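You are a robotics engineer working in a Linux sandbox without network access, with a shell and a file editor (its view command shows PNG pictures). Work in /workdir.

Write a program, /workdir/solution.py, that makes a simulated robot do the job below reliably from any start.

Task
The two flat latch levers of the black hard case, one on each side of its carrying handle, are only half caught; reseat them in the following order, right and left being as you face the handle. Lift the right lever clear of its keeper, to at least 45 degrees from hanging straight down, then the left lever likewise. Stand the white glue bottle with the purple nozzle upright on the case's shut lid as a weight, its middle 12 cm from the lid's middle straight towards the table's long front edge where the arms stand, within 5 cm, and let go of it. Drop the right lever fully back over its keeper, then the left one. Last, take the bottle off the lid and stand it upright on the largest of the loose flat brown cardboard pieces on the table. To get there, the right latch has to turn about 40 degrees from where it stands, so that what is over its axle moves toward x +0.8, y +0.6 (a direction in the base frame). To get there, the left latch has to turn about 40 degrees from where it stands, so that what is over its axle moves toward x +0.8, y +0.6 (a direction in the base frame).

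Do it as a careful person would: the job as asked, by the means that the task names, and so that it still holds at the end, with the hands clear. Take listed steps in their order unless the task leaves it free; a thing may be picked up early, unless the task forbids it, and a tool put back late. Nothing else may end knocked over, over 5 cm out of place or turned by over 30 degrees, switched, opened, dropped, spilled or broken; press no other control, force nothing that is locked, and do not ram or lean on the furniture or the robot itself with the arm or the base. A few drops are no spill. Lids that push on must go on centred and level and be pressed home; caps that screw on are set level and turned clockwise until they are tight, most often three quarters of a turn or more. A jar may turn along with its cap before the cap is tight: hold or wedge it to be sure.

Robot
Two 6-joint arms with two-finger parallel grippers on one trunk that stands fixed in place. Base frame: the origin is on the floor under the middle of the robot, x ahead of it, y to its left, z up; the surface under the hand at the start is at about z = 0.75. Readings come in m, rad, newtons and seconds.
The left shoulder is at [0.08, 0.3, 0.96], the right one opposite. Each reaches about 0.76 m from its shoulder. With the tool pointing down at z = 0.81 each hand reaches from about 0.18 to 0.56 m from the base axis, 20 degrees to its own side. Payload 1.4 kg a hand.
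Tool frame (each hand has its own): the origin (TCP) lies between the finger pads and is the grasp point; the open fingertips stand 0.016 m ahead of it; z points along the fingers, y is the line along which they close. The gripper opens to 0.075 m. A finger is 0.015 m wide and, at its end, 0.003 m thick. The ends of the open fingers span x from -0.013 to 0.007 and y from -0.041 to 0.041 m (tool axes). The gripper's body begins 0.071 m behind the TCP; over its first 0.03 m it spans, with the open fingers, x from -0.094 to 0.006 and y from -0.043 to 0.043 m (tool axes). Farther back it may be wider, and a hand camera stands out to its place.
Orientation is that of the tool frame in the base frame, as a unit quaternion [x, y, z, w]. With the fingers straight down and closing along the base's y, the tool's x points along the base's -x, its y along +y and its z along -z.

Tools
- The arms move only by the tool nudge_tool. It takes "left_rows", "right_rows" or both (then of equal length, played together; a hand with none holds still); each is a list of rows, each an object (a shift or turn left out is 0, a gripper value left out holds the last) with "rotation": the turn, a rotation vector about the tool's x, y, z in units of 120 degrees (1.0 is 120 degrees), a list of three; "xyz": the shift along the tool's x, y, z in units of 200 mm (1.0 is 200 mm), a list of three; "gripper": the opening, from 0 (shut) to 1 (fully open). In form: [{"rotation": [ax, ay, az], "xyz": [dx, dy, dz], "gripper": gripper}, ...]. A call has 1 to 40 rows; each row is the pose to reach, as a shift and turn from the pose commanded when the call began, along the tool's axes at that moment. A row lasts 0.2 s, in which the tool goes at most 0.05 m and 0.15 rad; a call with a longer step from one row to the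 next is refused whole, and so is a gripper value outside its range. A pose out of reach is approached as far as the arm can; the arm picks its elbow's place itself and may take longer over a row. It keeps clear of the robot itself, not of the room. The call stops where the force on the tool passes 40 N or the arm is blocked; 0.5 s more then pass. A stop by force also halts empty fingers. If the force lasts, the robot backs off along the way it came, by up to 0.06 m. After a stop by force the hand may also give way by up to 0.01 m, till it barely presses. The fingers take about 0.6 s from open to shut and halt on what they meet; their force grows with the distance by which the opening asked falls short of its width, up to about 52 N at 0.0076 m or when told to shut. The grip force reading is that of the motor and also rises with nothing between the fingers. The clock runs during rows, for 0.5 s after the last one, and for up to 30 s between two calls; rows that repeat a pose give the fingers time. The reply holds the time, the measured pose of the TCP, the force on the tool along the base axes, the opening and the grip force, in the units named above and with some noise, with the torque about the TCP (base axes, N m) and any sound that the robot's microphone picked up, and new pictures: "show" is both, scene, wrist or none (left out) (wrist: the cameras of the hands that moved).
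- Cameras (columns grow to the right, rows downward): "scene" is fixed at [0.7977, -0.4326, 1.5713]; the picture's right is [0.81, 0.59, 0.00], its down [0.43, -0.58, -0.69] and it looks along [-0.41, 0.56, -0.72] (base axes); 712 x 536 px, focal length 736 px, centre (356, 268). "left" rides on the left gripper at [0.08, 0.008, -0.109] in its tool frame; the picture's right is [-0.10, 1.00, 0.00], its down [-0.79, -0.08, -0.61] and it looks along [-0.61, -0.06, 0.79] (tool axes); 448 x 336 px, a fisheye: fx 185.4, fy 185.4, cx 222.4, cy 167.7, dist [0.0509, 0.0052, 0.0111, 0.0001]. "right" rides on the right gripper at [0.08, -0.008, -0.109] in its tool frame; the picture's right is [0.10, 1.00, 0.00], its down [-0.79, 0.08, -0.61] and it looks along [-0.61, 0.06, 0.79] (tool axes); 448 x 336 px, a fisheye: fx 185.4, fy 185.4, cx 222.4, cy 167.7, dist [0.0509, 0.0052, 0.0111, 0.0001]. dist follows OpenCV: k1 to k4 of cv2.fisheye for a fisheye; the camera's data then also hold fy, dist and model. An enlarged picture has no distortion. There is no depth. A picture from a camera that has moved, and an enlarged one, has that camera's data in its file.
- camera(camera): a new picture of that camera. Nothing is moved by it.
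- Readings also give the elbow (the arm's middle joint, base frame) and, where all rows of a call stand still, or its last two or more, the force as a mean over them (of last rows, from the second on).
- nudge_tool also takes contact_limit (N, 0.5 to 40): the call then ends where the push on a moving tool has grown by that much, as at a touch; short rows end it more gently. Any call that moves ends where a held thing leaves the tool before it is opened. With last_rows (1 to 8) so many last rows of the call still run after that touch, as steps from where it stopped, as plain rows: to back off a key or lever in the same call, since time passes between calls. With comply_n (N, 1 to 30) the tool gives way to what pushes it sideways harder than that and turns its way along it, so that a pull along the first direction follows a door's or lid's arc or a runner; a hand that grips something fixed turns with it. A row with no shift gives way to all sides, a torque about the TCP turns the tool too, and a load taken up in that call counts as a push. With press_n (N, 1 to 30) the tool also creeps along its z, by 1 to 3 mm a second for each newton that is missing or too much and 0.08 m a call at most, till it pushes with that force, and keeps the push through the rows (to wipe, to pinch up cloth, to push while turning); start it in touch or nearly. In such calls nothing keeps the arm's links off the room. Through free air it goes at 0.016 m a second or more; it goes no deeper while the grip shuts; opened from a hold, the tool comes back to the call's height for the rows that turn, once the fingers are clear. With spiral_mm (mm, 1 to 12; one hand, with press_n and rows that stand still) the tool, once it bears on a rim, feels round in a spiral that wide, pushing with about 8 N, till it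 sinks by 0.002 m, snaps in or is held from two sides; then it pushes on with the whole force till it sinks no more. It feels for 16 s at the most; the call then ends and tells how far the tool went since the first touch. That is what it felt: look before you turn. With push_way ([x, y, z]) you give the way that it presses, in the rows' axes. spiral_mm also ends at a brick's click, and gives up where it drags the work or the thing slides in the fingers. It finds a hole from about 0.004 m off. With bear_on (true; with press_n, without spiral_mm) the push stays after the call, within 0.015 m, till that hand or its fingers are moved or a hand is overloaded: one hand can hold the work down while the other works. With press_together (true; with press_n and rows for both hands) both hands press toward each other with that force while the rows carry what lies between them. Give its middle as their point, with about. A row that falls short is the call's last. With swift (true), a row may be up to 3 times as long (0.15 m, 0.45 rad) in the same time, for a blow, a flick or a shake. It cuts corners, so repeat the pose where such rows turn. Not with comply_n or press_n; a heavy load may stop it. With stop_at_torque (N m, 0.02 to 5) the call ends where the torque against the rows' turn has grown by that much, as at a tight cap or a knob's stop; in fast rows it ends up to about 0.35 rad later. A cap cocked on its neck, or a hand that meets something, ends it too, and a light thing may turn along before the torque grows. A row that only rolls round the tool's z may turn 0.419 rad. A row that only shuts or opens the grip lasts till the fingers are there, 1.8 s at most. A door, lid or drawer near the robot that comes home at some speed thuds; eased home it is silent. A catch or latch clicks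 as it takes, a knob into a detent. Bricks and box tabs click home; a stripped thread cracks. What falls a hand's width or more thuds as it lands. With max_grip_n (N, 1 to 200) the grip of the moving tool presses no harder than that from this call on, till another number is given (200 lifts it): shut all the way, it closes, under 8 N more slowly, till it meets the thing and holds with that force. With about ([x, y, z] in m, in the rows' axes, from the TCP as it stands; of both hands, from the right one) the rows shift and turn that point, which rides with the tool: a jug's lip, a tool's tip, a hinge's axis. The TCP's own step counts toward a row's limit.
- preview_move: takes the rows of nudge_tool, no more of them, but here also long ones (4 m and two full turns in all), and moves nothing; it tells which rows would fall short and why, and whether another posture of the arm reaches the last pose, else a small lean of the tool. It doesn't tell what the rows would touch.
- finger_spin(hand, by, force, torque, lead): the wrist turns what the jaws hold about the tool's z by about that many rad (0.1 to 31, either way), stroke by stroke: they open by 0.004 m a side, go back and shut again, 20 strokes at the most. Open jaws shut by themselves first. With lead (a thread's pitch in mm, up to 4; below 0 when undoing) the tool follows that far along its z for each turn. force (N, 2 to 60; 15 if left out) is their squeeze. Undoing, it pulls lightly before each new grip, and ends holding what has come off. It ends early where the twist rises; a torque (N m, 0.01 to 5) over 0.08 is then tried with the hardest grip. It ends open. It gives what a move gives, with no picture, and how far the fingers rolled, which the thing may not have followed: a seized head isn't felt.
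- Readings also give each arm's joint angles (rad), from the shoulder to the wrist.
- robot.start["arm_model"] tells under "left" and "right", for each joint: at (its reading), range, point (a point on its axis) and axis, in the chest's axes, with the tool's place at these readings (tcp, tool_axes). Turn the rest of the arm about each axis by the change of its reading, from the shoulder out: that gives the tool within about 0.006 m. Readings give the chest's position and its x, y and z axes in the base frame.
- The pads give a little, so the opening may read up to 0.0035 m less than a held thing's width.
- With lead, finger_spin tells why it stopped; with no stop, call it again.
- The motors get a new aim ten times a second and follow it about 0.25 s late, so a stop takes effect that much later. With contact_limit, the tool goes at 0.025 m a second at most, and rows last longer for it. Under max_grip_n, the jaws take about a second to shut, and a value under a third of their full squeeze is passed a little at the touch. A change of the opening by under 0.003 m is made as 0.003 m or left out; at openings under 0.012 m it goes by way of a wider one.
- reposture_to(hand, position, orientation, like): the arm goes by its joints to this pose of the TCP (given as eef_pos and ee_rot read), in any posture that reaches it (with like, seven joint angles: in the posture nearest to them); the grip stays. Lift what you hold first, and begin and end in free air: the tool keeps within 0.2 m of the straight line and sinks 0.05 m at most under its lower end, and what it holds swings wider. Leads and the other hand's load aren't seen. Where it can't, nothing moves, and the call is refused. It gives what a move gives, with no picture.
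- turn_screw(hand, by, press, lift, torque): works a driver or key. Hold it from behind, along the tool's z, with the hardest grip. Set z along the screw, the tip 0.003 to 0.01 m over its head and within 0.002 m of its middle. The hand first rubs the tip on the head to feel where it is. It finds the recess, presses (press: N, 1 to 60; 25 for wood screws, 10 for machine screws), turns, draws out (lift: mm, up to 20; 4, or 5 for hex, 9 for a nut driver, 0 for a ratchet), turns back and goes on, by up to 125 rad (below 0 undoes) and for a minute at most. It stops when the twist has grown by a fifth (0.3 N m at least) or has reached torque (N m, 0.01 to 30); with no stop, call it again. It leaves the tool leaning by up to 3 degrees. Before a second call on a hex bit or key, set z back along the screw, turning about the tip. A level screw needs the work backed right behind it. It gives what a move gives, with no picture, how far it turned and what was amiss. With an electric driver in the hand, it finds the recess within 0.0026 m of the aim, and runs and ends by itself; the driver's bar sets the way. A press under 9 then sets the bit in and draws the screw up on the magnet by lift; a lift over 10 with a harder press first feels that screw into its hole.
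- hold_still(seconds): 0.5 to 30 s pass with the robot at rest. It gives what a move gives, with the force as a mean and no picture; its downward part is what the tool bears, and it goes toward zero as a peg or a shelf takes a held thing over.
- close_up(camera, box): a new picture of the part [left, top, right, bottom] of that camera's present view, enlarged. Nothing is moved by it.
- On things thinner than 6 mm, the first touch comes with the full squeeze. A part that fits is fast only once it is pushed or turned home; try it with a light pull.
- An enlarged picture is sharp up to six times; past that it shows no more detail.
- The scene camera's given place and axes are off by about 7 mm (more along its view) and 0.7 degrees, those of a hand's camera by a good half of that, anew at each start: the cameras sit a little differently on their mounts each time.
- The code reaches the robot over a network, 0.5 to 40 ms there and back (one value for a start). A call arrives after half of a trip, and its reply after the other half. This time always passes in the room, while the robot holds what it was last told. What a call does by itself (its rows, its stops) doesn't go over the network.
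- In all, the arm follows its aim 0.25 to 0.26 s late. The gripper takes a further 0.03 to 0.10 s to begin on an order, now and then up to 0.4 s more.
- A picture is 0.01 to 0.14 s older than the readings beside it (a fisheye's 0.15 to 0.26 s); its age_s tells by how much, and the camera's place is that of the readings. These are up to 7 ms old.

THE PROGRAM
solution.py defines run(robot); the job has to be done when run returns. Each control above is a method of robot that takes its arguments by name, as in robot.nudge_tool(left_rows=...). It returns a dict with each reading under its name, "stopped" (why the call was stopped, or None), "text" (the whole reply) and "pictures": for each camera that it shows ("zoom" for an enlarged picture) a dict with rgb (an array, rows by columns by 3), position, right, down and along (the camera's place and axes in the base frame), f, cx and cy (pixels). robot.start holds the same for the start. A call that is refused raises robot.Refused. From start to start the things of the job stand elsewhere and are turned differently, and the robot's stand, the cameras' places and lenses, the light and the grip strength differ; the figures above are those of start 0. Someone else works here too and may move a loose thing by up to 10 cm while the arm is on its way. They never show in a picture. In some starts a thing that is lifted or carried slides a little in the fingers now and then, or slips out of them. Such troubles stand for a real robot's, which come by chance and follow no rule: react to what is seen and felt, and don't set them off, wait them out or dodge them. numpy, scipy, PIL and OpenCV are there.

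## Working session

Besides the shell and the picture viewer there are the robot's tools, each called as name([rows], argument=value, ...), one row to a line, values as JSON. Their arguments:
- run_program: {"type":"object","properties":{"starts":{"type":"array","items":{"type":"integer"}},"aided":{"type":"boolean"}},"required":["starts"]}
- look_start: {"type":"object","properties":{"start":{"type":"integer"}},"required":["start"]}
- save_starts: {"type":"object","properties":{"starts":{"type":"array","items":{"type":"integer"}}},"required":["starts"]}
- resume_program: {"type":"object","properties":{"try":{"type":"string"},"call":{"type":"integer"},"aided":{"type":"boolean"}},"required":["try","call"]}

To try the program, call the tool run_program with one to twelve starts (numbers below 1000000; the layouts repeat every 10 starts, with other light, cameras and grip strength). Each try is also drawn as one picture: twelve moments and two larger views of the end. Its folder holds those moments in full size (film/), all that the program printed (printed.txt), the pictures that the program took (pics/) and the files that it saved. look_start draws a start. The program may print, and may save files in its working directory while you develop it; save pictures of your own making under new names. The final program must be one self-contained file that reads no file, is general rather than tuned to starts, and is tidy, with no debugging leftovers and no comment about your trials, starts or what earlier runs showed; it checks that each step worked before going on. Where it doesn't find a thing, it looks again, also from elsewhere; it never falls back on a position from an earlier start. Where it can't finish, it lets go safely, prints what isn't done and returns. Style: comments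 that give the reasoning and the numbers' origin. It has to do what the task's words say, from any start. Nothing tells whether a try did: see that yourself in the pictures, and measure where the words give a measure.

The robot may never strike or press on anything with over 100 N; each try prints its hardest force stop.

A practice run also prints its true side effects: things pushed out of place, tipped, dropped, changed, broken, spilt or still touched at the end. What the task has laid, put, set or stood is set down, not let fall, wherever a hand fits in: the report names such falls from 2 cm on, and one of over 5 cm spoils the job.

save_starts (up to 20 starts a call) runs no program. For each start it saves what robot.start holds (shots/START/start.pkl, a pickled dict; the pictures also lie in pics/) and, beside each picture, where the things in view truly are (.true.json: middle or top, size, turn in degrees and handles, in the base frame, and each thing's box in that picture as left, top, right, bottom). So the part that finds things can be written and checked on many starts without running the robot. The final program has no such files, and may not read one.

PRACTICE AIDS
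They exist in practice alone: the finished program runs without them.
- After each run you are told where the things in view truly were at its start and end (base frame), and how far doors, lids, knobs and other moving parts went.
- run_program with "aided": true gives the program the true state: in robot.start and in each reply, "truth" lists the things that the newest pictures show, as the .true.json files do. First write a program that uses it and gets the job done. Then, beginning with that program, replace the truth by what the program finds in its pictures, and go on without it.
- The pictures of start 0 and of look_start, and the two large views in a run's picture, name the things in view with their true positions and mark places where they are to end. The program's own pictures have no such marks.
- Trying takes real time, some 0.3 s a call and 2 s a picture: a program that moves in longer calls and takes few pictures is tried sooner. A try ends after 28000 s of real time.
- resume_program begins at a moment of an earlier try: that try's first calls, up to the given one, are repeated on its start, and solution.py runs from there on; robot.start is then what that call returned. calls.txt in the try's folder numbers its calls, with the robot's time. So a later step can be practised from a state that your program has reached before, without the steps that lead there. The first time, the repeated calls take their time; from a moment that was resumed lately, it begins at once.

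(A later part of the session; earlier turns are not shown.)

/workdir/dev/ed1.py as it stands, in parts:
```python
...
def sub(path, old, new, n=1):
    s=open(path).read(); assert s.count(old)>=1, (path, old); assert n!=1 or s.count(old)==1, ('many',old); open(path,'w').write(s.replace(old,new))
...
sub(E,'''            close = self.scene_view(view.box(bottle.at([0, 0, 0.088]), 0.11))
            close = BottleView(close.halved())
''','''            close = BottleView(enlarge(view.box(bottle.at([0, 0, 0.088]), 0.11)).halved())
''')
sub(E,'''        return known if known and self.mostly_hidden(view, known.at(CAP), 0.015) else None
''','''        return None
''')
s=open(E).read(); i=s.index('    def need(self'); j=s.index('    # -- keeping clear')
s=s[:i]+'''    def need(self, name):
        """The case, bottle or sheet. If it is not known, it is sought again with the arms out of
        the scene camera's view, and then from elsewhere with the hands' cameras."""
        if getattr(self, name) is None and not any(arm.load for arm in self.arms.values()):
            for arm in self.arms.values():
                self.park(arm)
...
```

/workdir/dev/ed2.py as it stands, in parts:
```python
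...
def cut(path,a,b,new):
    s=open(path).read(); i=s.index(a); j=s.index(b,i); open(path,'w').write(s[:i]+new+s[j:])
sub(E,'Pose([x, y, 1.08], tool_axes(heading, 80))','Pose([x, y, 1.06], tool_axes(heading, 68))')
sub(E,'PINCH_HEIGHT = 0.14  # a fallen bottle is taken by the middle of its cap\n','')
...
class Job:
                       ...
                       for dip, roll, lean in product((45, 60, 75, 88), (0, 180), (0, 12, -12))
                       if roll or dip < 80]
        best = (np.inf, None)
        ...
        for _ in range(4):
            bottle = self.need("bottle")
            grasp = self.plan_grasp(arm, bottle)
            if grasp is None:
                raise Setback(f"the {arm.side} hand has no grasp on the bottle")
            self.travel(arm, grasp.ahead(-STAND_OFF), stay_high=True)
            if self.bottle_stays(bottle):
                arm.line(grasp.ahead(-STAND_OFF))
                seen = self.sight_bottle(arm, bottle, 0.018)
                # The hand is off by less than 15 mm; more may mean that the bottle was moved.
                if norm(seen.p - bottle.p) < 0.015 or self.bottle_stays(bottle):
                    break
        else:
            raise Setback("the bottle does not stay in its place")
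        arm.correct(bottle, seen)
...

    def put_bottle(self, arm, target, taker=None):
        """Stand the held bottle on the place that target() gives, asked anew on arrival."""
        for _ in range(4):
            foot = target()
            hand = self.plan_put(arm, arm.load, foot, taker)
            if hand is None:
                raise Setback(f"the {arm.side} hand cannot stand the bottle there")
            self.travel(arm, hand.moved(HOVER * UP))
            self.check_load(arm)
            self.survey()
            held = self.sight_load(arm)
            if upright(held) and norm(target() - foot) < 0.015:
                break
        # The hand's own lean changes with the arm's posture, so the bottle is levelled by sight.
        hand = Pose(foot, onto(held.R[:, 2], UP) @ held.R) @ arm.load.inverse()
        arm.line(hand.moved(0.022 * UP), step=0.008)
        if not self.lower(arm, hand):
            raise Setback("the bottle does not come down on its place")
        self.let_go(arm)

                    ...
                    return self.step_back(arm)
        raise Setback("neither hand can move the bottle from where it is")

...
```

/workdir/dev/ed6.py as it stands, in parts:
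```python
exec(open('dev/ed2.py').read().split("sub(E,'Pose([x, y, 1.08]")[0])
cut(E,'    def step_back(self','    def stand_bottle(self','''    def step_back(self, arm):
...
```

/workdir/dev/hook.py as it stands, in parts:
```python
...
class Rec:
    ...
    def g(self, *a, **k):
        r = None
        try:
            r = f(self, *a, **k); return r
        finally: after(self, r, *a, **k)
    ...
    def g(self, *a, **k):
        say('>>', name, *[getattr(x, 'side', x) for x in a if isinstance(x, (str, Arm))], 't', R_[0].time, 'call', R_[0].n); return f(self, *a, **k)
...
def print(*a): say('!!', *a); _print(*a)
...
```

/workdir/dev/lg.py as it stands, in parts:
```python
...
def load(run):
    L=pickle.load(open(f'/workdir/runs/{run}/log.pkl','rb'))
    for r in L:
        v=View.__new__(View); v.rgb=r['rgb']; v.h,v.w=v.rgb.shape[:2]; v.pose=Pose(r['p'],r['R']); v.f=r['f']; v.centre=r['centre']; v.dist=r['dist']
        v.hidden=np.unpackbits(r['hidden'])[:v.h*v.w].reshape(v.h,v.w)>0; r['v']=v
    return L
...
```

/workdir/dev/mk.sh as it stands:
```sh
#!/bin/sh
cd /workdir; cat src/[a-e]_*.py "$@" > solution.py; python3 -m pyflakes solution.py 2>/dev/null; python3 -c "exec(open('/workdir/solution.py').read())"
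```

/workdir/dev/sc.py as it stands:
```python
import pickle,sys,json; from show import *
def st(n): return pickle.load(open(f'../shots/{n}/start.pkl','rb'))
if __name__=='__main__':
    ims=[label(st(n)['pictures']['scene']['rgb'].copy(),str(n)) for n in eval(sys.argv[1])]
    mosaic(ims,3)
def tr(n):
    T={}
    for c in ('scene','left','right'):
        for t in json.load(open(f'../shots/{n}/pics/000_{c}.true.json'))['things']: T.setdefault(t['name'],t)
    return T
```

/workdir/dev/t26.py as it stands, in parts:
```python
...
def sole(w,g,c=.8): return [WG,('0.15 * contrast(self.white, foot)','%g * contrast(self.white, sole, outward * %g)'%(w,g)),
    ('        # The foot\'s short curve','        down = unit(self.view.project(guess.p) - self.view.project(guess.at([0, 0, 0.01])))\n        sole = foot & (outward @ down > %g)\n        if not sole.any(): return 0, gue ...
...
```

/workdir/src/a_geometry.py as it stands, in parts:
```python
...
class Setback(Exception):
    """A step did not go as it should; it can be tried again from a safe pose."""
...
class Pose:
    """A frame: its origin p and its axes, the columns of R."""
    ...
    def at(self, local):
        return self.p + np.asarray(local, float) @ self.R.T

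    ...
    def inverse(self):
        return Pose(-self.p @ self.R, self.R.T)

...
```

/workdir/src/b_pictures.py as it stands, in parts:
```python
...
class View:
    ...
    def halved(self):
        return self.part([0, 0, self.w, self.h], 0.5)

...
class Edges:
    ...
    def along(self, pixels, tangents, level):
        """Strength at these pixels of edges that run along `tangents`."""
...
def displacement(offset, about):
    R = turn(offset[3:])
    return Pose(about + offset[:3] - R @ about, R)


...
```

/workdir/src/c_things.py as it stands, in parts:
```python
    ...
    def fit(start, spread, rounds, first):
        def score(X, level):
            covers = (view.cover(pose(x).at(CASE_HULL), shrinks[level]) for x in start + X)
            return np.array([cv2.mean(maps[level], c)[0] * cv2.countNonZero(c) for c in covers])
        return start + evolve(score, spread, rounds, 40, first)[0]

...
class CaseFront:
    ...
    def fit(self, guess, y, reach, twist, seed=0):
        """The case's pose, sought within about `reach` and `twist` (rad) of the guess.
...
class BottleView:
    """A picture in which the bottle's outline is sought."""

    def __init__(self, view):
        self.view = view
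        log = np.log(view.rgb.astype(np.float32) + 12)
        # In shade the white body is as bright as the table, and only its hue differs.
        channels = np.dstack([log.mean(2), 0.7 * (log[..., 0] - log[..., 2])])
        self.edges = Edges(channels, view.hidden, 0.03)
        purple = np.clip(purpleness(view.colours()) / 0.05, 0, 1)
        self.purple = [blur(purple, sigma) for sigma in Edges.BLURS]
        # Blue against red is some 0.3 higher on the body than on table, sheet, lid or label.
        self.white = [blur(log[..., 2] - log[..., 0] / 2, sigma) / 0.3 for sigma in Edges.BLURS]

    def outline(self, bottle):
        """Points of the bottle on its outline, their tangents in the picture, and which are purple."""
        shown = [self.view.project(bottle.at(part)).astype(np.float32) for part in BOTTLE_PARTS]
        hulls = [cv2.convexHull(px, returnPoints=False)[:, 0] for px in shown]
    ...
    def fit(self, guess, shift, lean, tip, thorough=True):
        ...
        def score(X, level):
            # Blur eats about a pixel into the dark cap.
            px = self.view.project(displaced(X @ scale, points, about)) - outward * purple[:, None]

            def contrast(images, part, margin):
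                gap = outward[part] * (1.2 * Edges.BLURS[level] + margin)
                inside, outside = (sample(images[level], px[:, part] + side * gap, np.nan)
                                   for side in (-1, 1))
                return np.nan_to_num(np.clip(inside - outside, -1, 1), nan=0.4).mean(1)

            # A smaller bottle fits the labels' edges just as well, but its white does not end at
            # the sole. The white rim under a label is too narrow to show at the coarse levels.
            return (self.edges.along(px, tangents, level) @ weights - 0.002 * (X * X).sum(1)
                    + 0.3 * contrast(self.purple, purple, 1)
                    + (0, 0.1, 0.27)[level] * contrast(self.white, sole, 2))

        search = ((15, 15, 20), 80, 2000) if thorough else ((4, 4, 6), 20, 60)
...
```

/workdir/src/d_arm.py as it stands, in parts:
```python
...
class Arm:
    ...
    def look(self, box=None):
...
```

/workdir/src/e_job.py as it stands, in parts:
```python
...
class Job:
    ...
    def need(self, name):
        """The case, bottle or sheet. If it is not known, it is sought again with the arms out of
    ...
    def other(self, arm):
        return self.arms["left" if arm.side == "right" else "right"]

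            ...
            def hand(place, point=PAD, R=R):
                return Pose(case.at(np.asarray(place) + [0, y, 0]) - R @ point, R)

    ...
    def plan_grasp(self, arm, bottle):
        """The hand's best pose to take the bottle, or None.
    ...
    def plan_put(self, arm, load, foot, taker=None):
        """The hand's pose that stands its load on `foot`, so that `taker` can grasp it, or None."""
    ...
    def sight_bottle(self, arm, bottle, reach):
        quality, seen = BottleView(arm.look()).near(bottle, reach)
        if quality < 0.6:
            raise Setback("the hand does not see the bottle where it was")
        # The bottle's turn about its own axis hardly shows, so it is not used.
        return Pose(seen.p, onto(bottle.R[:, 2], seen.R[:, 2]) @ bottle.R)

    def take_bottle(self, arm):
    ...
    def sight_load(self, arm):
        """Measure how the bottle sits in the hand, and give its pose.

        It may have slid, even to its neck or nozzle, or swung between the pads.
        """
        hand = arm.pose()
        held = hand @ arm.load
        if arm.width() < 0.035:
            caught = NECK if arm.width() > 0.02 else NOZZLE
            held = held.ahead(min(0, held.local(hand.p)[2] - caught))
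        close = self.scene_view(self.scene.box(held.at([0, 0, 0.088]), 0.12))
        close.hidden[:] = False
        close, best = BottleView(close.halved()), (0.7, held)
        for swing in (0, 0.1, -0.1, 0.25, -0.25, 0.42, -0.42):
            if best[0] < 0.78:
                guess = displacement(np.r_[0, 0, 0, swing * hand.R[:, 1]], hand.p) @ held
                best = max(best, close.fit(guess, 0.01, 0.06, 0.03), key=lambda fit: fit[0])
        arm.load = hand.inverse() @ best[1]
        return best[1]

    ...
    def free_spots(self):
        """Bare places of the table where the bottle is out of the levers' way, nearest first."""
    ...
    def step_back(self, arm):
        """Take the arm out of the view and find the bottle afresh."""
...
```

```bash
cd /workdir; cp -r src dev/src_bak3; head -12 dev/ed2.py | cut -c1-200; cat > dev/ed7.py <<'E'
exec(open('dev/ed2.py').read().split("sub(E,'Pose([x, y, 1.08]")[0])
sub(C,'''    """A picture in which the bottle's outline is sought."""

    def __init__(self, view):
        self.view = view
''','''    """A picture in which the bottle's outline is sought.

    A smaller bottle fits the labels' edges just as well, but its white does not end at the sole.
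    With `ranging`, where the size has to tell the distance, that counts against a fit.
    """

    def __init__(self, view, ranging=False):
        self.view, self.ranging = view, ranging
''')
sub(C,'''            def contrast(images, part, margin):
''','''            def contrast(images, part, margin, least):
''')
sub(C,"np.clip(inside - outside, -1, 1), nan=0.4)","np.clip(inside - outside, least, 1), nan=0.4)")
sub(C,'''            # A smaller bottle fits the labels' edges just as well, but its white does not end at
            # the sole. The white rim under a label is too narrow to show at the coarse levels.
            return (self.edges.along(px, tangents, level) @ weights - 0.002 * (X * X).sum(1)
                    + 0.3 * contrast(self.purple, purple, 1)
                    + (0, 0.1, 0.27)[level] * contrast(self.white, sole, 2))
''','''            # The white rim under a label is too narrow to show at the coarse levels.
            rim = contrast(self.white, sole, 2, -1 if self.ranging else 0)
            return (self.edges.along(px, tangents, level) @ weights - 0.002 * (X * X).sum(1)
                    + 0.3 * contrast(self.purple, purple, 1, -1) + (0, 0.1, 0.27)[level] * rim)
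''')
sub(E,"BottleView(arm.look()).near","BottleView(arm.look(), ranging=True).near")
sub(E,"if roll or dip < 80]","if roll or dip < 70]")
sub(E,'''        bottle = self.need("bottle")
        for arm in (taker, self.other(taker)):
            grasp = self.plan_grasp(arm, bottle)
            for spot in self.free_spots() if grasp else []:
                if self.plan_put(arm, grasp.inverse() @ bottle, spot, taker):
                    self.take_bottle(arm)
                    self.put_bottle(arm, lambda: spot, taker)
                    return self.step_back(arm)
''','''        bottle = self.need("bottle")
        spots = list(self.free_spots())

        def spot_for(arm, load):
            return next((spot for spot in spots if self.plan_put(arm, load, spot, taker)), None)

        for arm in (taker, self.other(taker)):
            grasp = self.plan_grasp(arm, bottle)
            if grasp and spot_for(arm, grasp.inverse() @ bottle) is not None:
                self.take_bottle(arm)
                self.put_bottle(arm, lambda: spot_for(arm, arm.load), taker)
                return self.step_back(arm)
''')
E
python3 dev/ed7.py; cat > dev/t35.py <<'E'
from lg import *
from multiprocessing import Pool
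def f(run):
    out=[]
    for i,r in enumerate(load(run)):
        if r['side']=='scene' and r.get('bottles'):
            v=r['v']; v.hidden[:]=False; B=BottleView(v.halved()); g=Pose(*r['bottles'][0][0]); ax=None
            T=r['truth']['glue bottle']
            row=[]
            for sw in (0,.1,-.1,.25,-.25,.42,-.42):
                q,p=B.fit(displacement(np.r_[0,0,0,sw*g.R[:,1]],g.at([0,0,.078]))@g,.01,.06,.03); row.append('%.2f/%d'%(q,np.degrees(np.arccos(min(1,p.R[2,2])))))
            out.append('%s %d tilt %s: %s'%(run,i,T['tilt'],' '.join(row)))
    return out
with Pool(2) as p:
    for o in p.map(f,[d.split('/')[-1] for d in sorted(glob.glob('../runs/023*')+glob.glob('../runs/019*'))]): print('\n'.join(o))
E
cd dev; time python3 t35.py
```

```text
exec(open('dev/ed1.py').read().split("C='src")[0])
C='src/c_things.py'; E='src/e_job.py'
def cut(path,a,b,new):
    s=open(path).read(); i=s.index(a); j=s.index(b,i); open(path,'w').write(s[:i]+new+s[j:])
sub(E,'Pose([x, y, 1.08], tool_axes(heading, 80))','Pose([x, y, 1.06], tool_axes(heading, 68))')
sub(E,'PINCH_HEIGHT = 0.14  # a fallen bottle is taken by the middle of its cap\n','')
sub(E,'''class Job:
''','''def grip_on_cap(bottle, dip, roll, lean):
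    """The hand's pose on a lying bottle's cap, its fingers at the angle `dip` to the bottle.

    The pads, whose middle is 3 mm off the TCP, sit 2 mm over the cap's middle to miss the
    shoulders, and the fingertips stay 8 mm off the table.
019_start0 10 tilt 3: 1.01/3 0.95/2 0.97/4 0.54/6 0.70/17 0.42/20 0.78/20
019_start0 28 tilt 1: 0.84/1 0.85/1 0.83/2 0.80/3 0.53/6 0.37/12 0.38/7
019_start0 46 tilt 3: 0.74/2 0.72/2 0.63/4 0.70/3 0.44/10 0.41/21 0.31/29
019_start5 21 tilt 2: 0.94/3 0.95/4 0.90/2 0.81/7 0.81/4 0.51/14 0.66/10
019_start5 39 tilt 1: 0.81/2 0.77/1 0.76/4 0.70/3 0.56/8 0.36/18 0.38/17
019_start6 21 tilt 2: 0.90/1 0.90/1 0.87/2 0.82/2 0.80/4 0.48/11 0.38/8
019_start6 39 tilt 5: 0.84/5 0.86/6 0.79/3 0.76/11 0.41/9 0.56/17 0.37/19
019_start7 21 tilt 3: 0.93/3 0.91/3 0.91/4 0.81/2 0.88/5 0.66/2 0.40/28
019_start7 39 tilt 4: 0.91/3 0.93/4 0.83/4 0.85/7 0.64/18 0.45/20 0.65/24
019_start9 21 tilt 1: 0.98/1 0.96/0 0.98/3 0.87/3 0.72/6 0.35/21 0.56/20
019_start9 40 tilt 1: 0.91/1 0.87/1 0.86/3 0.48/10 0.60/12 0.45/20 0.68/24
023_start10 21 tilt 3: 0.96/3 0.95/3 0.93/1 0.86/5 0.81/1 0.41/20 0.31/23
023_start10 39 tilt 2: 0.89/2 0.85/3 0.88/2 0.48/8 0.83/2 0.40/23 0.41/23
023_start11 10 tilt 2: 0.88/1 0.85/1 0.87/1 0.77/2 0.82/1 0.43/12 0.58/19
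023_start11 29 tilt 1: 0.69/0 0.69/2 0.66/3 0.62/6 0.60/9 0.56/21 0.54/12
023_start11 47 tilt 2: 0.91/2 0.90/3 0.90/2 0.80/4 0.79/2 0.36/23 0.55/25
023_start12 21 tilt 2: 0.88/1 0.89/3 0.85/0 0.83/5 0.78/4 0.45/12 0.66/8
023_start12 40 tilt 2: 0.87/3 0.83/6 0.84/3 0.63/14 0.79/7 0.63/27 0.41/22
023_start13 21 tilt 2: 0.88/2 0.87/2 0.86/2 0.81/3 0.80/3 0.70/3 0.57/13
023_start13 39 tilt 1: 0.89/2 0.81/4 0.87/1 0.61/15 0.81/7 0.58/27 0.38/21
023_start14 21 tilt 3: 0.99/3 0.99/5 0.96/2 0.93/6 0.85/4 0.63/27 0.41/17
023_start14 39 tilt 3: 0.74/2 0.72/3 0.71/1 0.52/8 0.62/2 0.33/28 0.31/23
023_start15 20 tilt 2: 0.98/3 0.98/5 0.92/1 0.67/16 0.80/2 0.73/22 0.41/20
023_start15 38 tilt 2: 0.56/5 0.55/5 0.52/4 0.48/6 0.46/2 0.33/33 0.28/30
real	0m8.552s
user	0m16.265s
sys	0m0.451s
```

```bash
cd /workdir; cat > dev/ed8.py <<'E'
exec(open('dev/ed2.py').read().split("sub(E,'Pose([x, y, 1.08]")[0])
cut(E,'''        def spot_for(arm, load):''','''        raise Setback("neither hand can move''','''        def spots_for(arm, load):
            return (spot for spot in spots if self.plan_put(arm, load, spot, taker))

        for arm in (taker, self.other(taker)):
            grasp = self.plan_grasp(arm, bottle)
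            if grasp and next(spots_for(arm, grasp.inverse() @ bottle), None) is not None:
                self.take_bottle(arm)
                self.put_bottle(arm, lambda: next(spots_for(arm, arm.load), spots[0]), taker)
                return self.step_back(arm)
''')
cut(E,'''        close, best = BottleView(close.halved()), (0.7, held)''','''    def put_bottle(''','''        close = BottleView(close.halved())
        # With the fingers before it, a right fit scores 0.55 to 1. A swing has to fit clearly better.
        fits = [(0.5, held)]
        for swing in (0, 0.1, -0.1, 0.25, -0.25, 0.42, -0.42):
            guess = displacement(np.r_[0, 0, 0, swing * hand.R[:, 1]], hand.p) @ held
            quality, seen = close.fit(guess, 0.01, 0.06, 0.03)
            fits.append((quality - 0.25 * abs(swing), seen))
        _, held = max(fits, key=lambda fit: fit[0])
        arm.load = hand.inverse() @ held
        return held

''')
E
python3 dev/ed8.py; cd dev; time python3 t28.py 2>&1 | cut -c1-200 | head -22; cd ..; dev/mk.sh dev/hook.py
```

```text
0 [(np.float64(1.01), np.float64(0.47), 10), (np.float64(0.24), np.float64(0.54), 644)]
3 [(np.float64(1.04), np.float64(0.64), 21)]
6 [(np.float64(0.86), np.float64(0.63), 16)]
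9 [(np.float64(1.06), np.float64(0.4), 14), (np.float64(0.24), np.float64(0.49), 585)]
12 [(np.float64(1.04), np.float64(0.73), 10)]
15 [(np.float64(0.92), np.float64(0.53), 11)]
18 [(np.float64(1.04), np.float64(0.46), 10), (np.float64(0.2), np.float64(0.41), 644)]
21 [(np.float64(1.04), np.float64(0.47), 21), (np.float64(0.19), np.float64(0.3), 42)]
24 [(np.float64(0.79), np.float64(0.52), 11)]
27 [(np.float64(0.95), np.float64(0.38), 15)]
30 [(np.float64(0.99), np.float64(0.86), 10)]
33 [(np.float64(1.0), np.float64(0.33), 10)]
36 [(np.float64(1.05), np.float64(0.34), 8), (np.float64(0.3), np.float64(0.5), 644)]
39 [(np.float64(1.06), np.float64(0.75), 7)]
42 [(np.float64(1.02), np.float64(0.65), 9), (np.float64(0.18), np.float64(0.48), 546)]
45 [(np.float64(1.07), np.float64(0.63), 25)]
48 [(np.float64(1.06), np.float64(0.42), 8), (np.float64(0.2), np.float64(0.4), 635)]
51 [(np.float64(1.04), np.float64(0.44), 23)]
54 [(np.float64(1.08), np.float64(0.37), 11)]
57 [(np.float64(1.0), np.float64(0.67), 10)]
017_start0 [('c', 1.05, -2.0), ('h', 0.89, 0.89, 10.0), ('c', 1.02, 3.0), ('c', 0.69, 1.0), ('h', 0.85, 0.92, 12.0), ('c', 0.99, 10.0), ('h', 0.76, 0.88, 4.0), ('c', 0.98, 4.0)]
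017_start1 [('c', 1.01, 3.0), ('h', 0.99, 1.05, 1.0), ('c', 0.71, -4.0), ('h', 0.93, 0.97, 3.0), ('c', 1.03, 9.0), ('h', 0.83, 0.83, 5.0), ('c', 0.96, 1.0)]
real	0m23.381s
user	0m43.148s
sys	0m0.964s
```

run_program(starts=[16,17,18,19,20,21,22,23], aided=true)

```text
start 16: the program ran to its end; ended at 216 s after 125 calls; force stops 0; side effects: none; picture: runs/024_start16/film.png
truly, at the start (base frame, m): right latch middle [0.686, -0.058, 0.86], turned to 19.6 degrees (shut 0.0, open 70.0); left latch middle [0.553, 0.132, 0.86], turned to 19.6 degrees (shut 0.0, open 70.0); glue bottle middle [0.47, -0.12, 0.837], turned -90.0 degrees; case lid middle [0.769, 0.142, 0.898], turned to 0.4 degrees (shut 0.0, open 112.0); cardboard sheet middle [0.288, 0.067, 0.751], turned -136.0 degrees; pencil middle [0.48, 0.34, 0.754], turned -70.0 degrees; cardboard offcut middle [0.471, 0.521, 0.751], turned -130.0 degrees; pen pot middle [0.61, 0.46, 0.799], turned -90.0 degrees; cardboard offcut middle [0.391, 0.619, 0.751], turned -65.0 degrees; carrying handle middle [0.627, 0.042, 0.793], turned to 0.0 degrees (shut 0.0, open 90.0); wooden ball middle [0.724, -0.192, 0.778], turned -90.0 degrees; eraser middle [0.515, 0.635, 0.756], turned -105.0 degrees; mug middle [0.63, 0.62, 0.797], turned 40.0 degrees; case computer middle [0.771, 0.143, 0.806], turned -55.0 degrees; wooden ball middle [0.805, -0.407, 0.86], turned 89.0 degrees; craft stick middle [0.495, -0.7, 0.751], turned -78.0 degrees
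truly, at the end (base frame, m): right latch middle [0.693, -0.054, 0.856], turned to 0.0 degrees (shut 0.0, open 70.0); left latch middle [0.559, 0.137, 0.856], turned to -0.0 degrees (shut 0.0, open 70.0); glue bottle middle [0.287, 0.066, 0.84], turned -91.0 degrees; case lid middle [0.769, 0.142, 0.898], turned to 0.2 degrees (shut 0.0, open 112.0); cardboard sheet middle [0.288, 0.067, 0.751], turned -136.0 degrees; cardboard offcut middle [0.391, 0.619, 0.751], turned -65.0 degrees; cardboard offcut middle [0.471, 0.521, 0.751], turned -130.0 degrees; pencil middle [0.48, 0.34, 0.754], turned -70.0 degrees; eraser middle [0.515, 0.635, 0.756], turned -105.0 degrees; craft stick middle [0.495, -0.7, 0.751], turned -78.0 degrees; pen pot middle [0.61, 0.46, 0.799], turned -90.0 degrees
truly, parts that move: right latch turns from 0 (shut) to 70 (open) degrees: 19.6 at the start, -0 to 60.1 on the way, 0 at the end; left latch turns from 0 (shut) to 70 (open) degrees: 19.6 at the start, -0 to 55 on the way, -0 at the end; case lid turns from 0 (shut) to 112 (open) degrees: 0.4 at the start, 0.1 to 0.5 on the way, 0.2 at the end; carrying handle turns from 0 (shut) to 90 (open) degrees: 0 at the start, 0 to 0 on the way, -0 at the end
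The job is done.

start 17: the program ran to its end; ended at 212 s after 124 calls; force stops 0; side effects: none; picture: runs/024_start17/film.png
truly, at the start (base frame, m): right latch middle [0.686, -0.058, 0.86], turned to 19.6 degrees (shut 0.0, open 70.0); left latch middle [0.553, 0.132, 0.86], turned to 19.6 degrees (shut 0.0, open 70.0); glue bottle middle [0.463, -0.125, 0.837], turned -83.0 degrees; case lid middle [0.769, 0.142, 0.898], turned to 0.4 degrees (shut 0.0, open 112.0); cardboard sheet middle [0.336, 0.129, 0.751], turned 157.0 degrees; pencil middle [0.48, 0.34, 0.754], turned -70.0 degrees; cardboard offcut middle [0.471, 0.521, 0.751], turned -130.0 degrees; pen pot middle [0.61, 0.46, 0.799], turned -90.0 degrees; cardboard offcut middle [0.391, 0.619, 0.751], turned -65.0 degrees; carrying handle middle [0.627, 0.042, 0.793], turned to 0.0 degrees (shut 0.0, open 90.0); wooden ball middle [0.724, -0.192, 0.778], turned -90.0 degrees; eraser middle [0.515, 0.635, 0.756], turned -105.0 degrees; mug middle [0.63, 0.62, 0.797], turned 40.0 degrees; case computer middle [0.771, 0.143, 0.806], turned -55.0 degrees; wooden ball middle [0.805, -0.407, 0.86], turned 89.0 degrees; craft stick middle [0.495, -0.7, 0.751], turned -78.0 degrees
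truly, at the end (base frame, m): right latch middle [0.693, -0.054, 0.856], turned to 0.0 degrees (shut 0.0, open 70.0); left latch middle [0.559, 0.137, 0.856], turned to -0.0 degrees (shut 0.0, open 70.0); glue bottle middle [0.336, 0.127, 0.84], turned -78.0 degrees; case lid middle [0.769, 0.142, 0.898], turned to 0.2 degrees (shut 0.0, open 112.0); cardboard sheet middle [0.336, 0.129, 0.751], turned 157.0 degrees; cardboard offcut middle [0.391, 0.619, 0.751], turned -65.0 degrees; cardboard offcut middle [0.471, 0.521, 0.751], turned -130.0 degrees; pencil middle [0.48, 0.34, 0.754], turned -70.0 degrees; eraser middle [0.515, 0.635, 0.756], turned -105.0 degrees; craft stick middle [0.495, -0.7, 0.751], turned -78.0 degrees; pen pot middle [0.61, 0.46, 0.799], turned -90.0 degrees; mug middle [0.63, 0.62, 0.797], turned 40.0 degrees
truly, parts that move: right latch turns from 0 (shut) to 70 (open) degrees: 19.6 at the start, -0 to 55.4 on the way, 0 at the end; left latch turns from 0 (shut) to 70 (open) degrees: 19.6 at the start, -0 to 57.8 on the way, -0 at the end; case lid turns from 0 (shut) to 112 (open) degrees: 0.4 at the start, 0.1 to 0.5 on the way, 0.2 at the end; carrying handle turns from 0 (shut) to 90 (open) degrees: 0 at the start, 0 to 0 on the way, -0 at the end
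The job is done.

start 18: the program ran to its end; ended at 202 s after 124 calls; force stops 0; side effects: none; picture: runs/024_start18/film.png
truly, at the start (base frame, m): right latch middle [0.686, -0.108, 0.86], turned to 19.6 degrees (shut 0.0, open 70.0); left latch middle [0.553, 0.082, 0.86], turned to 19.6 degrees (shut 0.0, open 70.0); glue bottle middle [0.472, -0.147, 0.837], turned 87.0 degrees; case lid middle [0.769, 0.092, 0.898], turned to 0.4 degrees (shut 0.0, open 112.0); cardboard sheet middle [0.304, 0.049, 0.751], turned -38.0 degrees; pencil middle [0.48, 0.29, 0.754], turned -70.0 degrees; cardboard offcut middle [0.471, 0.471, 0.751], turned -130.0 degrees; pen pot middle [0.61, 0.41, 0.799], turned -90.0 degrees; cardboard offcut middle [0.391, 0.569, 0.751], turned -65.0 degrees; eraser middle [0.515, 0.585, 0.756], turned -105.0 degrees; wooden ball middle [0.724, -0.242, 0.778], turned -90.0 degrees; mug middle [0.63, 0.57, 0.797], turned 40.0 degrees; carrying handle middle [0.627, -0.008, 0.793], turned to 0.0 degrees (shut 0.0, open 90.0); case computer middle [0.771, 0.093, 0.806], turned -55.0 degrees; wooden ball middle [0.805, -0.457, 0.86], turned 89.0 degrees
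truly, at the end (base frame, m): right latch middle [0.693, -0.104, 0.856], turned to 0.0 degrees (shut 0.0, open 70.0); left latch middle [0.559, 0.087, 0.856], turned to 0.0 degrees (shut 0.0, open 70.0); glue bottle middle [0.309, 0.044, 0.84], turned 94.0 degrees; case lid middle [0.769, 0.092, 0.898], turned to 0.2 degrees (shut 0.0, open 112.0); cardboard sheet middle [0.304, 0.049, 0.751], turned -38.0 degrees; cardboard offcut middle [0.391, 0.569, 0.751], turned -65.0 degrees; cardboard offcut middle [0.471, 0.471, 0.751], turned -130.0 degrees; eraser middle [0.515, 0.585, 0.756], turned -105.0 degrees; pencil middle [0.48, 0.29, 0.754], turned -70.0 degrees; pen pot middle [0.61, 0.41, 0.799], turned -90.0 degrees; craft stick middle [0.495, -0.75, 0.751], turned -78.0 degrees; mug middle [0.63, 0.57, 0.797], turned 40.0 degrees
truly, parts that move: right latch turns from 0 (shut) to 70 (open) degrees: 19.6 at the start, -0 to 55.8 on the way, 0 at the end; left latch turns from 0 (shut) to 70 (open) degrees: 19.6 at the start, -0 to 51.9 on the way, 0 at the end; case lid turns from 0 (shut) to 112 (open) degrees: 0.4 at the start, 0.1 to 0.5 on the way, 0.2 at the end; carrying handle turns from 0 (shut) to 90 (open) degrees: 0 at the start, 0 to 0 on the way, -0 at the end
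The job is done.

start 19: the program ran to its end; ended at 205 s after 127 calls; force stops 0; side effects: none; picture: runs/024_start19/film.png
truly, at the start (base frame, m): right latch middle [0.686, -0.108, 0.86], turned to 19.6 degrees (shut 0.0, open 70.0); left latch middle [0.553, 0.082, 0.86], turned to 19.6 degrees (shut 0.0, open 70.0); glue bottle middle [0.463, -0.113, 0.837], turned 84.0 degrees; case lid middle [0.769, 0.092, 0.898], turned to 0.4 degrees (shut 0.0, open 112.0); cardboard sheet middle [0.4, 0.072, 0.751], turned -56.0 degrees; pencil middle [0.48, 0.29, 0.754], turned -70.0 degrees; cardboard offcut middle [0.471, 0.471, 0.751], turned -130.0 degrees; pen pot middle [0.61, 0.41, 0.799], turned -90.0 degrees; cardboard offcut middle [0.391, 0.569, 0.751], turned -65.0 degrees; eraser middle [0.515, 0.585, 0.756], turned -105.0 degrees; wooden ball middle [0.724, -0.242, 0.778], turned -90.0 degrees; mug middle [0.63, 0.57, 0.797], turned 40.0 degrees; carrying handle middle [0.627, -0.008, 0.793], turned to 0.0 degrees (shut 0.0, open 90.0); case computer middle [0.771, 0.093, 0.806], turned -55.0 degrees; wooden ball middle [0.805, -0.457, 0.86], turned 89.0 degrees
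truly, at the end (base frame, m): right latch middle [0.693, -0.104, 0.856], turned to -0.0 degrees (shut 0.0, open 70.0); left latch middle [0.559, 0.087, 0.856], turned to -0.0 degrees (shut 0.0, open 70.0); glue bottle middle [0.405, 0.068, 0.84], turned 117.0 degrees; case lid middle [0.769, 0.092, 0.898], turned to 0.2 degrees (shut 0.0, open 112.0); cardboard sheet middle [0.4, 0.072, 0.751], turned -56.0 degrees; cardboard offcut middle [0.391, 0.569, 0.751], turned -65.0 degrees; cardboard offcut middle [0.471, 0.471, 0.751], turned -130.0 degrees; eraser middle [0.515, 0.585, 0.756], turned -105.0 degrees; pencil middle [0.48, 0.29, 0.754], turned -70.0 degrees; pen pot middle [0.61, 0.41, 0.799], turned -90.0 degrees; craft stick middle [0.495, -0.75, 0.751], turned -78.0 degrees; mug middle [0.63, 0.57, 0.797], turned 40.0 degrees
truly, parts that move: right latch turns from 0 (shut) to 70 (open) degrees: 19.6 at the start, -0 to 56.3 on the way, -0 at the end; left latch turns from 0 (shut) to 70 (open) degrees: 19.6 at the start, -0 to 65.9 on the way, -0 at the end; case lid turns from 0 (shut) to 112 (open) degrees: 0.4 at the start, 0.2 to 0.5 on the way, 0.2 at the end; carrying handle turns from 0 (shut) to 90 (open) degrees: 0 at the start, 0 to 0 on the way, -0 at the end
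The job is done.

start 20: the program ran to its end; ended at 226 s after 134 calls; force stops 0; side effects: none; picture: runs/024_start20/film.png
truly, at the start (base frame, m): right latch middle [0.686, -0.058, 0.86], turned to 19.6 degrees (shut 0.0, open 70.0); left latch middle [0.553, 0.132, 0.86], turned to 19.6 degrees (shut 0.0, open 70.0); glue bottle middle [0.47, -0.139, 0.837], turned -101.0 degrees; case lid middle [0.769, 0.142, 0.898], turned to 0.4 degrees (shut 0.0, open 112.0); cardboard sheet middle [0.305, 0.034, 0.751], turned 157.0 degrees; pencil middle [0.48, 0.34, 0.754], turned -70.0 degrees; cardboard offcut middle [0.471, 0.521, 0.751], turned -130.0 degrees; pen pot middle [0.61, 0.46, 0.799], turned -90.0 degrees; cardboard offcut middle [0.391, 0.619, 0.751], turned -65.0 degrees; carrying handle middle [0.627, 0.042, 0.793], turned to 0.0 degrees (shut 0.0, open 90.0); wooden ball middle [0.724, -0.192, 0.778], turned -90.0 degrees; eraser middle [0.515, 0.635, 0.756], turned -105.0 degrees; mug middle [0.63, 0.62, 0.797], turned 40.0 degrees; case computer middle [0.771, 0.143, 0.806], turned -55.0 degrees; wooden ball middle [0.805, -0.407, 0.86], turned 89.0 degrees; craft stick middle [0.495, -0.7, 0.751], turned -78.0 degrees
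truly, at the end (base frame, m): right latch middle [0.693, -0.054, 0.856], turned to 0.0 degrees (shut 0.0, open 70.0); left latch middle [0.559, 0.137, 0.856], turned to -0.0 degrees (shut 0.0, open 70.0); glue bottle middle [0.305, 0.031, 0.84], turned -92.0 degrees; case lid middle [0.769, 0.142, 0.898], turned to 0.2 degrees (shut 0.0, open 112.0); cardboard sheet middle [0.305, 0.034, 0.751], turned 157.0 degrees; cardboard offcut middle [0.391, 0.619, 0.751], turned -65.0 degrees; cardboard offcut middle [0.471, 0.521, 0.751], turned -130.0 degrees; pencil middle [0.48, 0.34, 0.754], turned -70.0 degrees; eraser middle [0.515, 0.635, 0.756], turned -105.0 degrees; craft stick middle [0.495, -0.7, 0.751], turned -78.0 degrees; pen pot middle [0.61, 0.46, 0.799], turned -90.0 degrees; mug middle [0.63, 0.62, 0.797], turned 40.0 degrees
truly, parts that move: right latch turns from 0 (shut) to 70 (open) degrees: 19.6 at the start, -0 to 57.8 on the way, 0 at the end; left latch turns from 0 (shut) to 70 (open) degrees: 19.6 at the start, -0 to 57.6 on the way, -0 at the end; case lid turns from 0 (shut) to 112 (open) degrees: 0.4 at the start, 0.2 to 0.5 on the way, 0.2 at the end; carrying handle turns from 0 (shut) to 90 (open) degrees: 0 at the start, 0 to 0 on the way, -0 at the end
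Setback in 'stand the bottle on the cardboard': neither hand reaches the bottle's place
The job is done.

start 21: the program ran to its end; ended at 268 s after 166 calls; force stops 0; side effects: none; picture: runs/024_start21/film.png
truly, at the start (base frame, m): right latch middle [0.736, -0.008, 0.86], turned to 19.6 degrees (shut 0.0, open 70.0); left latch middle [0.603, 0.182, 0.86], turned to 19.6 degrees (shut 0.0, open 70.0); glue bottle middle [0.513, -0.086, 0.837], turned -48.0 degrees; case lid middle [0.819, 0.192, 0.898], turned to 0.4 degrees (shut 0.0, open 112.0); cardboard sheet middle [0.37, 0.197, 0.751], turned -70.0 degrees; pencil middle [0.53, 0.39, 0.754], turned -70.0 degrees; cardboard offcut middle [0.521, 0.571, 0.751], turned -130.0 degrees; pen pot middle [0.66, 0.51, 0.799], turned -90.0 degrees; carrying handle middle [0.677, 0.092, 0.793], turned to 0.0 degrees (shut 0.0, open 90.0); cardboard offcut middle [0.441, 0.669, 0.751], turned -65.0 degrees; craft stick middle [0.545, -0.65, 0.751], turned -78.0 degrees; wooden ball middle [0.774, -0.142, 0.778], turned -90.0 degrees; eraser middle [0.565, 0.685, 0.756], turned -105.0 degrees; case computer middle [0.821, 0.193, 0.806], turned -55.0 degrees
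truly, at the end (base frame, m): right latch middle [0.743, -0.004, 0.856], turned to 0.0 degrees (shut 0.0, open 70.0); left latch middle [0.609, 0.187, 0.856], turned to 0.0 degrees (shut 0.0, open 70.0); glue bottle middle [0.385, 0.204, 0.84], turned -51.0 degrees; case lid middle [0.819, 0.192, 0.898], turned to 0.2 degrees (shut 0.0, open 112.0); cardboard sheet middle [0.37, 0.197, 0.751], turned -70.0 degrees; cardboard offcut middle [0.441, 0.669, 0.751], turned -65.0 degrees; cardboard offcut middle [0.521, 0.571, 0.751], turned -130.0 degrees; pencil middle [0.53, 0.39, 0.754], turned -70.0 degrees; craft stick middle [0.545, -0.65, 0.751], turned -78.0 degrees
truly, parts that move: right latch turns from 0 (shut) to 70 (open) degrees: 19.6 at the start, 0 to 50.4 on the way, 0 at the end; left latch turns from 0 (shut) to 70 (open) degrees: 19.6 at the start, -0 to 54.3 on the way, 0 at the end; case lid turns from 0 (shut) to 112 (open) degrees: 0.4 at the start, 0.2 to 0.5 on the way, 0.2 at the end; carrying handle turns from 0 (shut) to 90 (open) degrees: 0 at the start, 0 to 0 on the way, -0 at the end
The job is done.

start 22: the program ran to its end; ended at 203 s after 129 calls; force stops 0; side effects: none; picture: runs/024_start22/film.png
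truly, at the start (base frame, m): right latch middle [0.686, -0.058, 0.86], turned to 19.6 degrees (shut 0.0, open 70.0); left latch middle [0.553, 0.132, 0.86], turned to 19.6 degrees (shut 0.0, open 70.0); glue bottle middle [0.478, -0.051, 0.837], turned -91.0 degrees; case lid middle [0.769, 0.142, 0.898], turned to 0.4 degrees (shut 0.0, open 112.0); cardboard sheet middle [0.36, 0.166, 0.751], turned -25.0 degrees; pencil middle [0.48, 0.34, 0.754], turned -70.0 degrees; cardboard offcut middle [0.471, 0.521, 0.751], turned -130.0 degrees; pen pot middle [0.61, 0.46, 0.799], turned -90.0 degrees; cardboard offcut middle [0.391, 0.619, 0.751], turned -65.0 degrees; carrying handle middle [0.627, 0.042, 0.793], turned to 0.0 degrees (shut 0.0, open 90.0); wooden ball middle [0.724, -0.192, 0.778], turned -90.0 degrees; eraser middle [0.515, 0.635, 0.756], turned -105.0 degrees; mug middle [0.63, 0.62, 0.797], turned 40.0 degrees; case computer middle [0.771, 0.143, 0.806], turned -55.0 degrees; wooden ball middle [0.805, -0.407, 0.86], turned 89.0 degrees; craft stick middle [0.495, -0.7, 0.751], turned -78.0 degrees
truly, at the end (base frame, m): right latch middle [0.693, -0.054, 0.856], turned to -0.0 degrees (shut 0.0, open 70.0); left latch middle [0.559, 0.137, 0.856], turned to -0.0 degrees (shut 0.0, open 70.0); glue bottle middle [0.367, 0.171, 0.84], turned -68.0 degrees; case lid middle [0.769, 0.142, 0.898], turned to 0.2 degrees (shut 0.0, open 112.0); cardboard sheet middle [0.36, 0.166, 0.751], turned -24.0 degrees; cardboard offcut middle [0.391, 0.619, 0.751], turned -65.0 degrees; cardboard offcut middle [0.471, 0.521, 0.751], turned -130.0 degrees; eraser middle [0.515, 0.635, 0.756], turned -105.0 degrees; craft stick middle [0.495, -0.7, 0.751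], turned -78.0 degrees; pen pot middle [0.61, 0.46, 0.799], turned -90.0 degrees; mug middle [0.63, 0.62, 0.797], turned 40.0 degrees
truly, parts that move: right latch turns from 0 (shut) to 70 (open) degrees: 19.6 at the start, -0 to 58.7 on the way, -0 at the end; left latch turns from 0 (shut) to 70 (open) degrees: 19.6 at the start, -0 to 65.2 on the way, -0 at the end; case lid turns from 0 (shut) to 112 (open) degrees: 0.4 at the start, 0.1 to 0.5 on the way, 0.2 at the end; carrying handle turns from 0 (shut) to 90 (open) degrees: 0 at the start, 0 to 0 on the way, -0 at the end
The job is done.

start 23: the program ran to its end; ended at 203 s after 120 calls; force stops 0; side effects: none; picture: runs/024_start23/film.png
truly, at the start (base frame, m): right latch middle [0.686, -0.058, 0.86], turned to 19.6 degrees (shut 0.0, open 70.0); left latch middle [0.553, 0.132, 0.86], turned to 19.6 degrees (shut 0.0, open 70.0); glue bottle middle [0.466, -0.081, 0.837], turned 88.0 degrees; case lid middle [0.769, 0.142, 0.898], turned to 0.4 degrees (shut 0.0, open 112.0); cardboard sheet middle [0.407, 0.131, 0.751], turned -1.0 degrees; pencil middle [0.48, 0.34, 0.754], turned -70.0 degrees; cardboard offcut middle [0.471, 0.521, 0.751], turned -130.0 degrees; pen pot middle [0.61, 0.46, 0.799], turned -90.0 degrees; cardboard offcut middle [0.391, 0.619, 0.751], turned -65.0 degrees; carrying handle middle [0.627, 0.042, 0.793], turned to 0.0 degrees (shut 0.0, open 90.0); wooden ball middle [0.724, -0.192, 0.778], turned -90.0 degrees; eraser middle [0.515, 0.635, 0.756], turned -105.0 degrees; mug middle [0.63, 0.62, 0.797], turned 40.0 degrees; case computer middle [0.771, 0.143, 0.806], turned -55.0 degrees; wooden ball middle [0.805, -0.407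, 0.86], turned 89.0 degrees; craft stick middle [0.495, -0.7, 0.751], turned -78.0 degrees
truly, at the end (base frame, m): right latch middle [0.693, -0.054, 0.856], turned to 0.0 degrees (shut 0.0, open 70.0); left latch middle [0.559, 0.137, 0.856], turned to -0.0 degrees (shut 0.0, open 70.0); glue bottle middle [0.411, 0.141, 0.84], turned 117.0 degrees; case lid middle [0.769, 0.142, 0.898], turned to 0.2 degrees (shut 0.0, open 112.0); cardboard sheet middle [0.407, 0.131, 0.751], turned -1.0 degrees; cardboard offcut middle [0.391, 0.619, 0.751], turned -65.0 degrees; cardboard offcut middle [0.471, 0.521, 0.751], turned -130.0 degrees; pencil middle [0.48, 0.34, 0.754], turned -70.0 degrees; eraser middle [0.515, 0.635, 0.756], turned -105.0 degrees; craft stick middle [0.495, -0.7, 0.751], turned -78.0 degrees; pen pot middle [0.61, 0.46, 0.799], turned -90.0 degrees; mug middle [0.63, 0.62, 0.797], turned 40.0 degrees
truly, parts that move: right latch turns from 0 (shut) to 70 (open) degrees: 19.6 at the start, -0 to 57.5 on the way, 0 at the end; left latch turns from 0 (shut) to 70 (open) degrees: 19.6 at the start, -0 to 58.3 on the way, -0 at the end; case lid turns from 0 (shut) to 112 (open) degrees: 0.4 at the start, 0.2 to 0.5 on the way, 0.2 at the end; carrying handle turns from 0 (shut) to 90 (open) degrees: 0 at the start, 0 to 0 on the way, -0 at the end
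The job is done.
```

```bash
cd /workdir; python3 dev/sm.py 024 | sed 's/ hover.* lev/ lev/'; grep -n "survey\|!!\|bias" runs/024_start20/trace.txt | tail -22 | cut -c1-160; grep -h "felt" runs/024_*/trace.txt | tr '\n' ' '; echo; grep -h "survey" runs/024_start22/trace.txt | cut -c1-130 | tail -8
```

```text
024_start16 LLtlpSStlp front min 0.65 bottle .89,.81,.93,.90 lev 24,24,22,60,24,22,54,50,10,52,8
    up [60.0, 55.0] lid miss 1 mm max tilt 3 end [0.0, -0.0, 0.2] sheet miss 1 mm sheets 1
024_start17 LLtlpSStlp front min 0.65 bottle .78,.88 lev 24,22,22,54,24,22,58,54,8,54,8
    up [55.3, 57.8] lid miss 7 mm max tilt 4 end [0.0, -0.0, 0.2] sheet miss 2 mm sheets 1
024_start18 LLtlpSStlp front min 0.63 bottle .84,.78,.87,.84 lev 24,24,22,58,24,22,52,56,8,50,8
    up [55.7, 51.9] lid miss 7 mm max tilt 2 end [0.0, 0.0, 0.2] sheet miss 7 mm sheets 1
024_start19 LLtlpSStlp front min 0.63 bottle .88,.94 lev 24,24,22,56,22,22,64,54,8,62,8
    up [56.2, 65.9] lid miss 4 mm max tilt 3 end [-0.0, -0.0, 0.2] sheet miss 6 mm sheets 1
024_start20 LLtlpSSWtlp front min 0.62 bottle .79,.88,.89 lev 22,24,22,58,24,22,56,56,10,56,6
    up [57.5, 57.5] lid miss 3 mm max tilt 4 end [0.0, -0.0, 0.2] sheet miss 3 mm sheets 1
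    !! Setback in 'stand the bottle on the cardboard': neither hand reaches the bottle's place
024_start21 LCtlpLtlpSStlp front min 0.63 bottle .89,.85,.86,.85,.94,.93 lev 22,22,20,52,24,22,54,46,0,52,8
    up [50.3, 54.3] lid miss 1 mm max tilt 3 end [0.0, 0.0, 0.2] sheet miss 17 mm sheets 1
024_start22 LLtlpSStlp front min 0.65 bottle .89,.82,.92 lev 24,24,22,58,22,22,62,58,8,62,6
    up [58.5, 65.1] lid miss 6 mm max tilt 4 end [-0.0, -0.0, 0.2] sheet miss 9 mm sheets 1
024_start23 LLtlpSStlp front min 0.65 bottle .92,.83,.91,.84 lev 24,22,22,58,22,22,56,56,8,56,10
    up [57.5, 58.3] lid miss 9 mm max tilt 3 end [0.0, -0.0, 0.2] sheet miss 11 mm sheets 1
118:   survey case [627.  51. 750.] 35 bottle [647. 152. 913.] 151 sheet [302.  42. 753.] -21
120:   survey case [627.  51. 750.] 35 bottle [647. 152. 913.] -19 sheet [300.  42. 753.] -23
121:   survey case [627.  51. 750.] 35 bottle [647. 152. 913.] -19 sheet [301.  43. 753.] -22
123:   survey case [627.  51. 750.] 35 bottle [647. 152. 913.] -19 sheet [299.  42. 753.] -20
126:   bias right [-11.9   8.7   9.4] [-0.4 -0.   3.6]
146:   bias right [-12.6   6.8   7.2] [-0.8 -0.7  3.4]
149:   survey case [627.  51. 750.] 35 bottle [647. 152. 913.] -19 sheet [299.  42. 753.] -22
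151:   survey case [627.  51. 750.] 35 bottle [647. 152. 913.] -19 sheet [299.  41. 753.] -23
153:   survey case [627.  51. 750.] 35 bottle [647. 152. 913.] -19 sheet [299.  41. 753.] -23
156:   bias left [-1.7 11.8 -2. ] [-2.   2.9  2. ]
169:   bias left [-3.  12.7 -6.3] [-1.4  2.2  2.3]
172:   survey case [627.  51. 750.] 35 bottle [647. 152. 913.] -19 sheet [ 790. -488.  753.] 93
173:!! Setback in 'stand the bottle on the cardboard': neither hand reaches the bottle's place
179:   survey case [627.  51. 750.] 35 bottle [647. 152. 913.] -19 sheet None
181:   survey case [627.  51. 750.] 35 bottle [647. 152. 913.] -19 sheet [299.  39. 753.] -22
183:   survey case [627.  51. 750.] 35 bottle [647. 152. 913.] -19 sheet [300.  38. 753.] -22
186:   survey case [627.  51. 750.] 35 bottle [647. 152. 913.] -19 sheet [299.  42. 753.] -24
191:   bias left [-5.5 10.6 -7.2] [-0.4  2.3 -0. ]
196:   bias left [-3.6 12.4 -6. ] [-0.4  2.3  0. ]
205:   survey case [627.  51. 750.] 35 bottle [647. 152. 913.] -19 sheet [300.  40. 753.] -24
226:   survey case [627.  51. 750.] 35 bottle [301.  40. 753.] 89 sheet [301.  39. 753.] -23
227:!! The job is done.
   felt 65.8    felt 57.6    felt 60.9    felt 62.5    felt 62.3    felt 56.8    felt 62.2    felt 65.7    felt 60.7    felt 62.0    felt 58.7    felt 58.6    felt 63.9    felt 63.1    felt 61.9    felt 64.8 
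   survey case [634.  41. 750.] 36 bottle [656. 132. 913.] -15 sheet [361. 162. 753.] -22
   survey case [634.  41. 750.] 36 bottle [656. 132. 913.] -15 sheet [355. 161. 753.] -24
   survey case [634.  41. 750.] 36 bottle [656. 132. 913.] -15 sheet [358. 163. 753.] -24
   survey case [634.  41. 750.] 36 bottle [656. 132. 913.] -15 sheet [356. 160. 753.] -27
   survey case [634.  41. 750.] 36 bottle [656. 132. 913.] -15 sheet [360. 160. 753.] -25
   survey case [634.  41. 750.] 36 bottle [656. 132. 913.] -15 sheet [358. 161. 753.] -20
   survey case [634.  41. 750.] 36 bottle [656. 132. 913.] -15 sheet [357. 161. 753.] -26
   survey case [634.  41. 750.] 36 bottle [367. 164. 753.] 107 sheet [356. 160. 753.] -19
```

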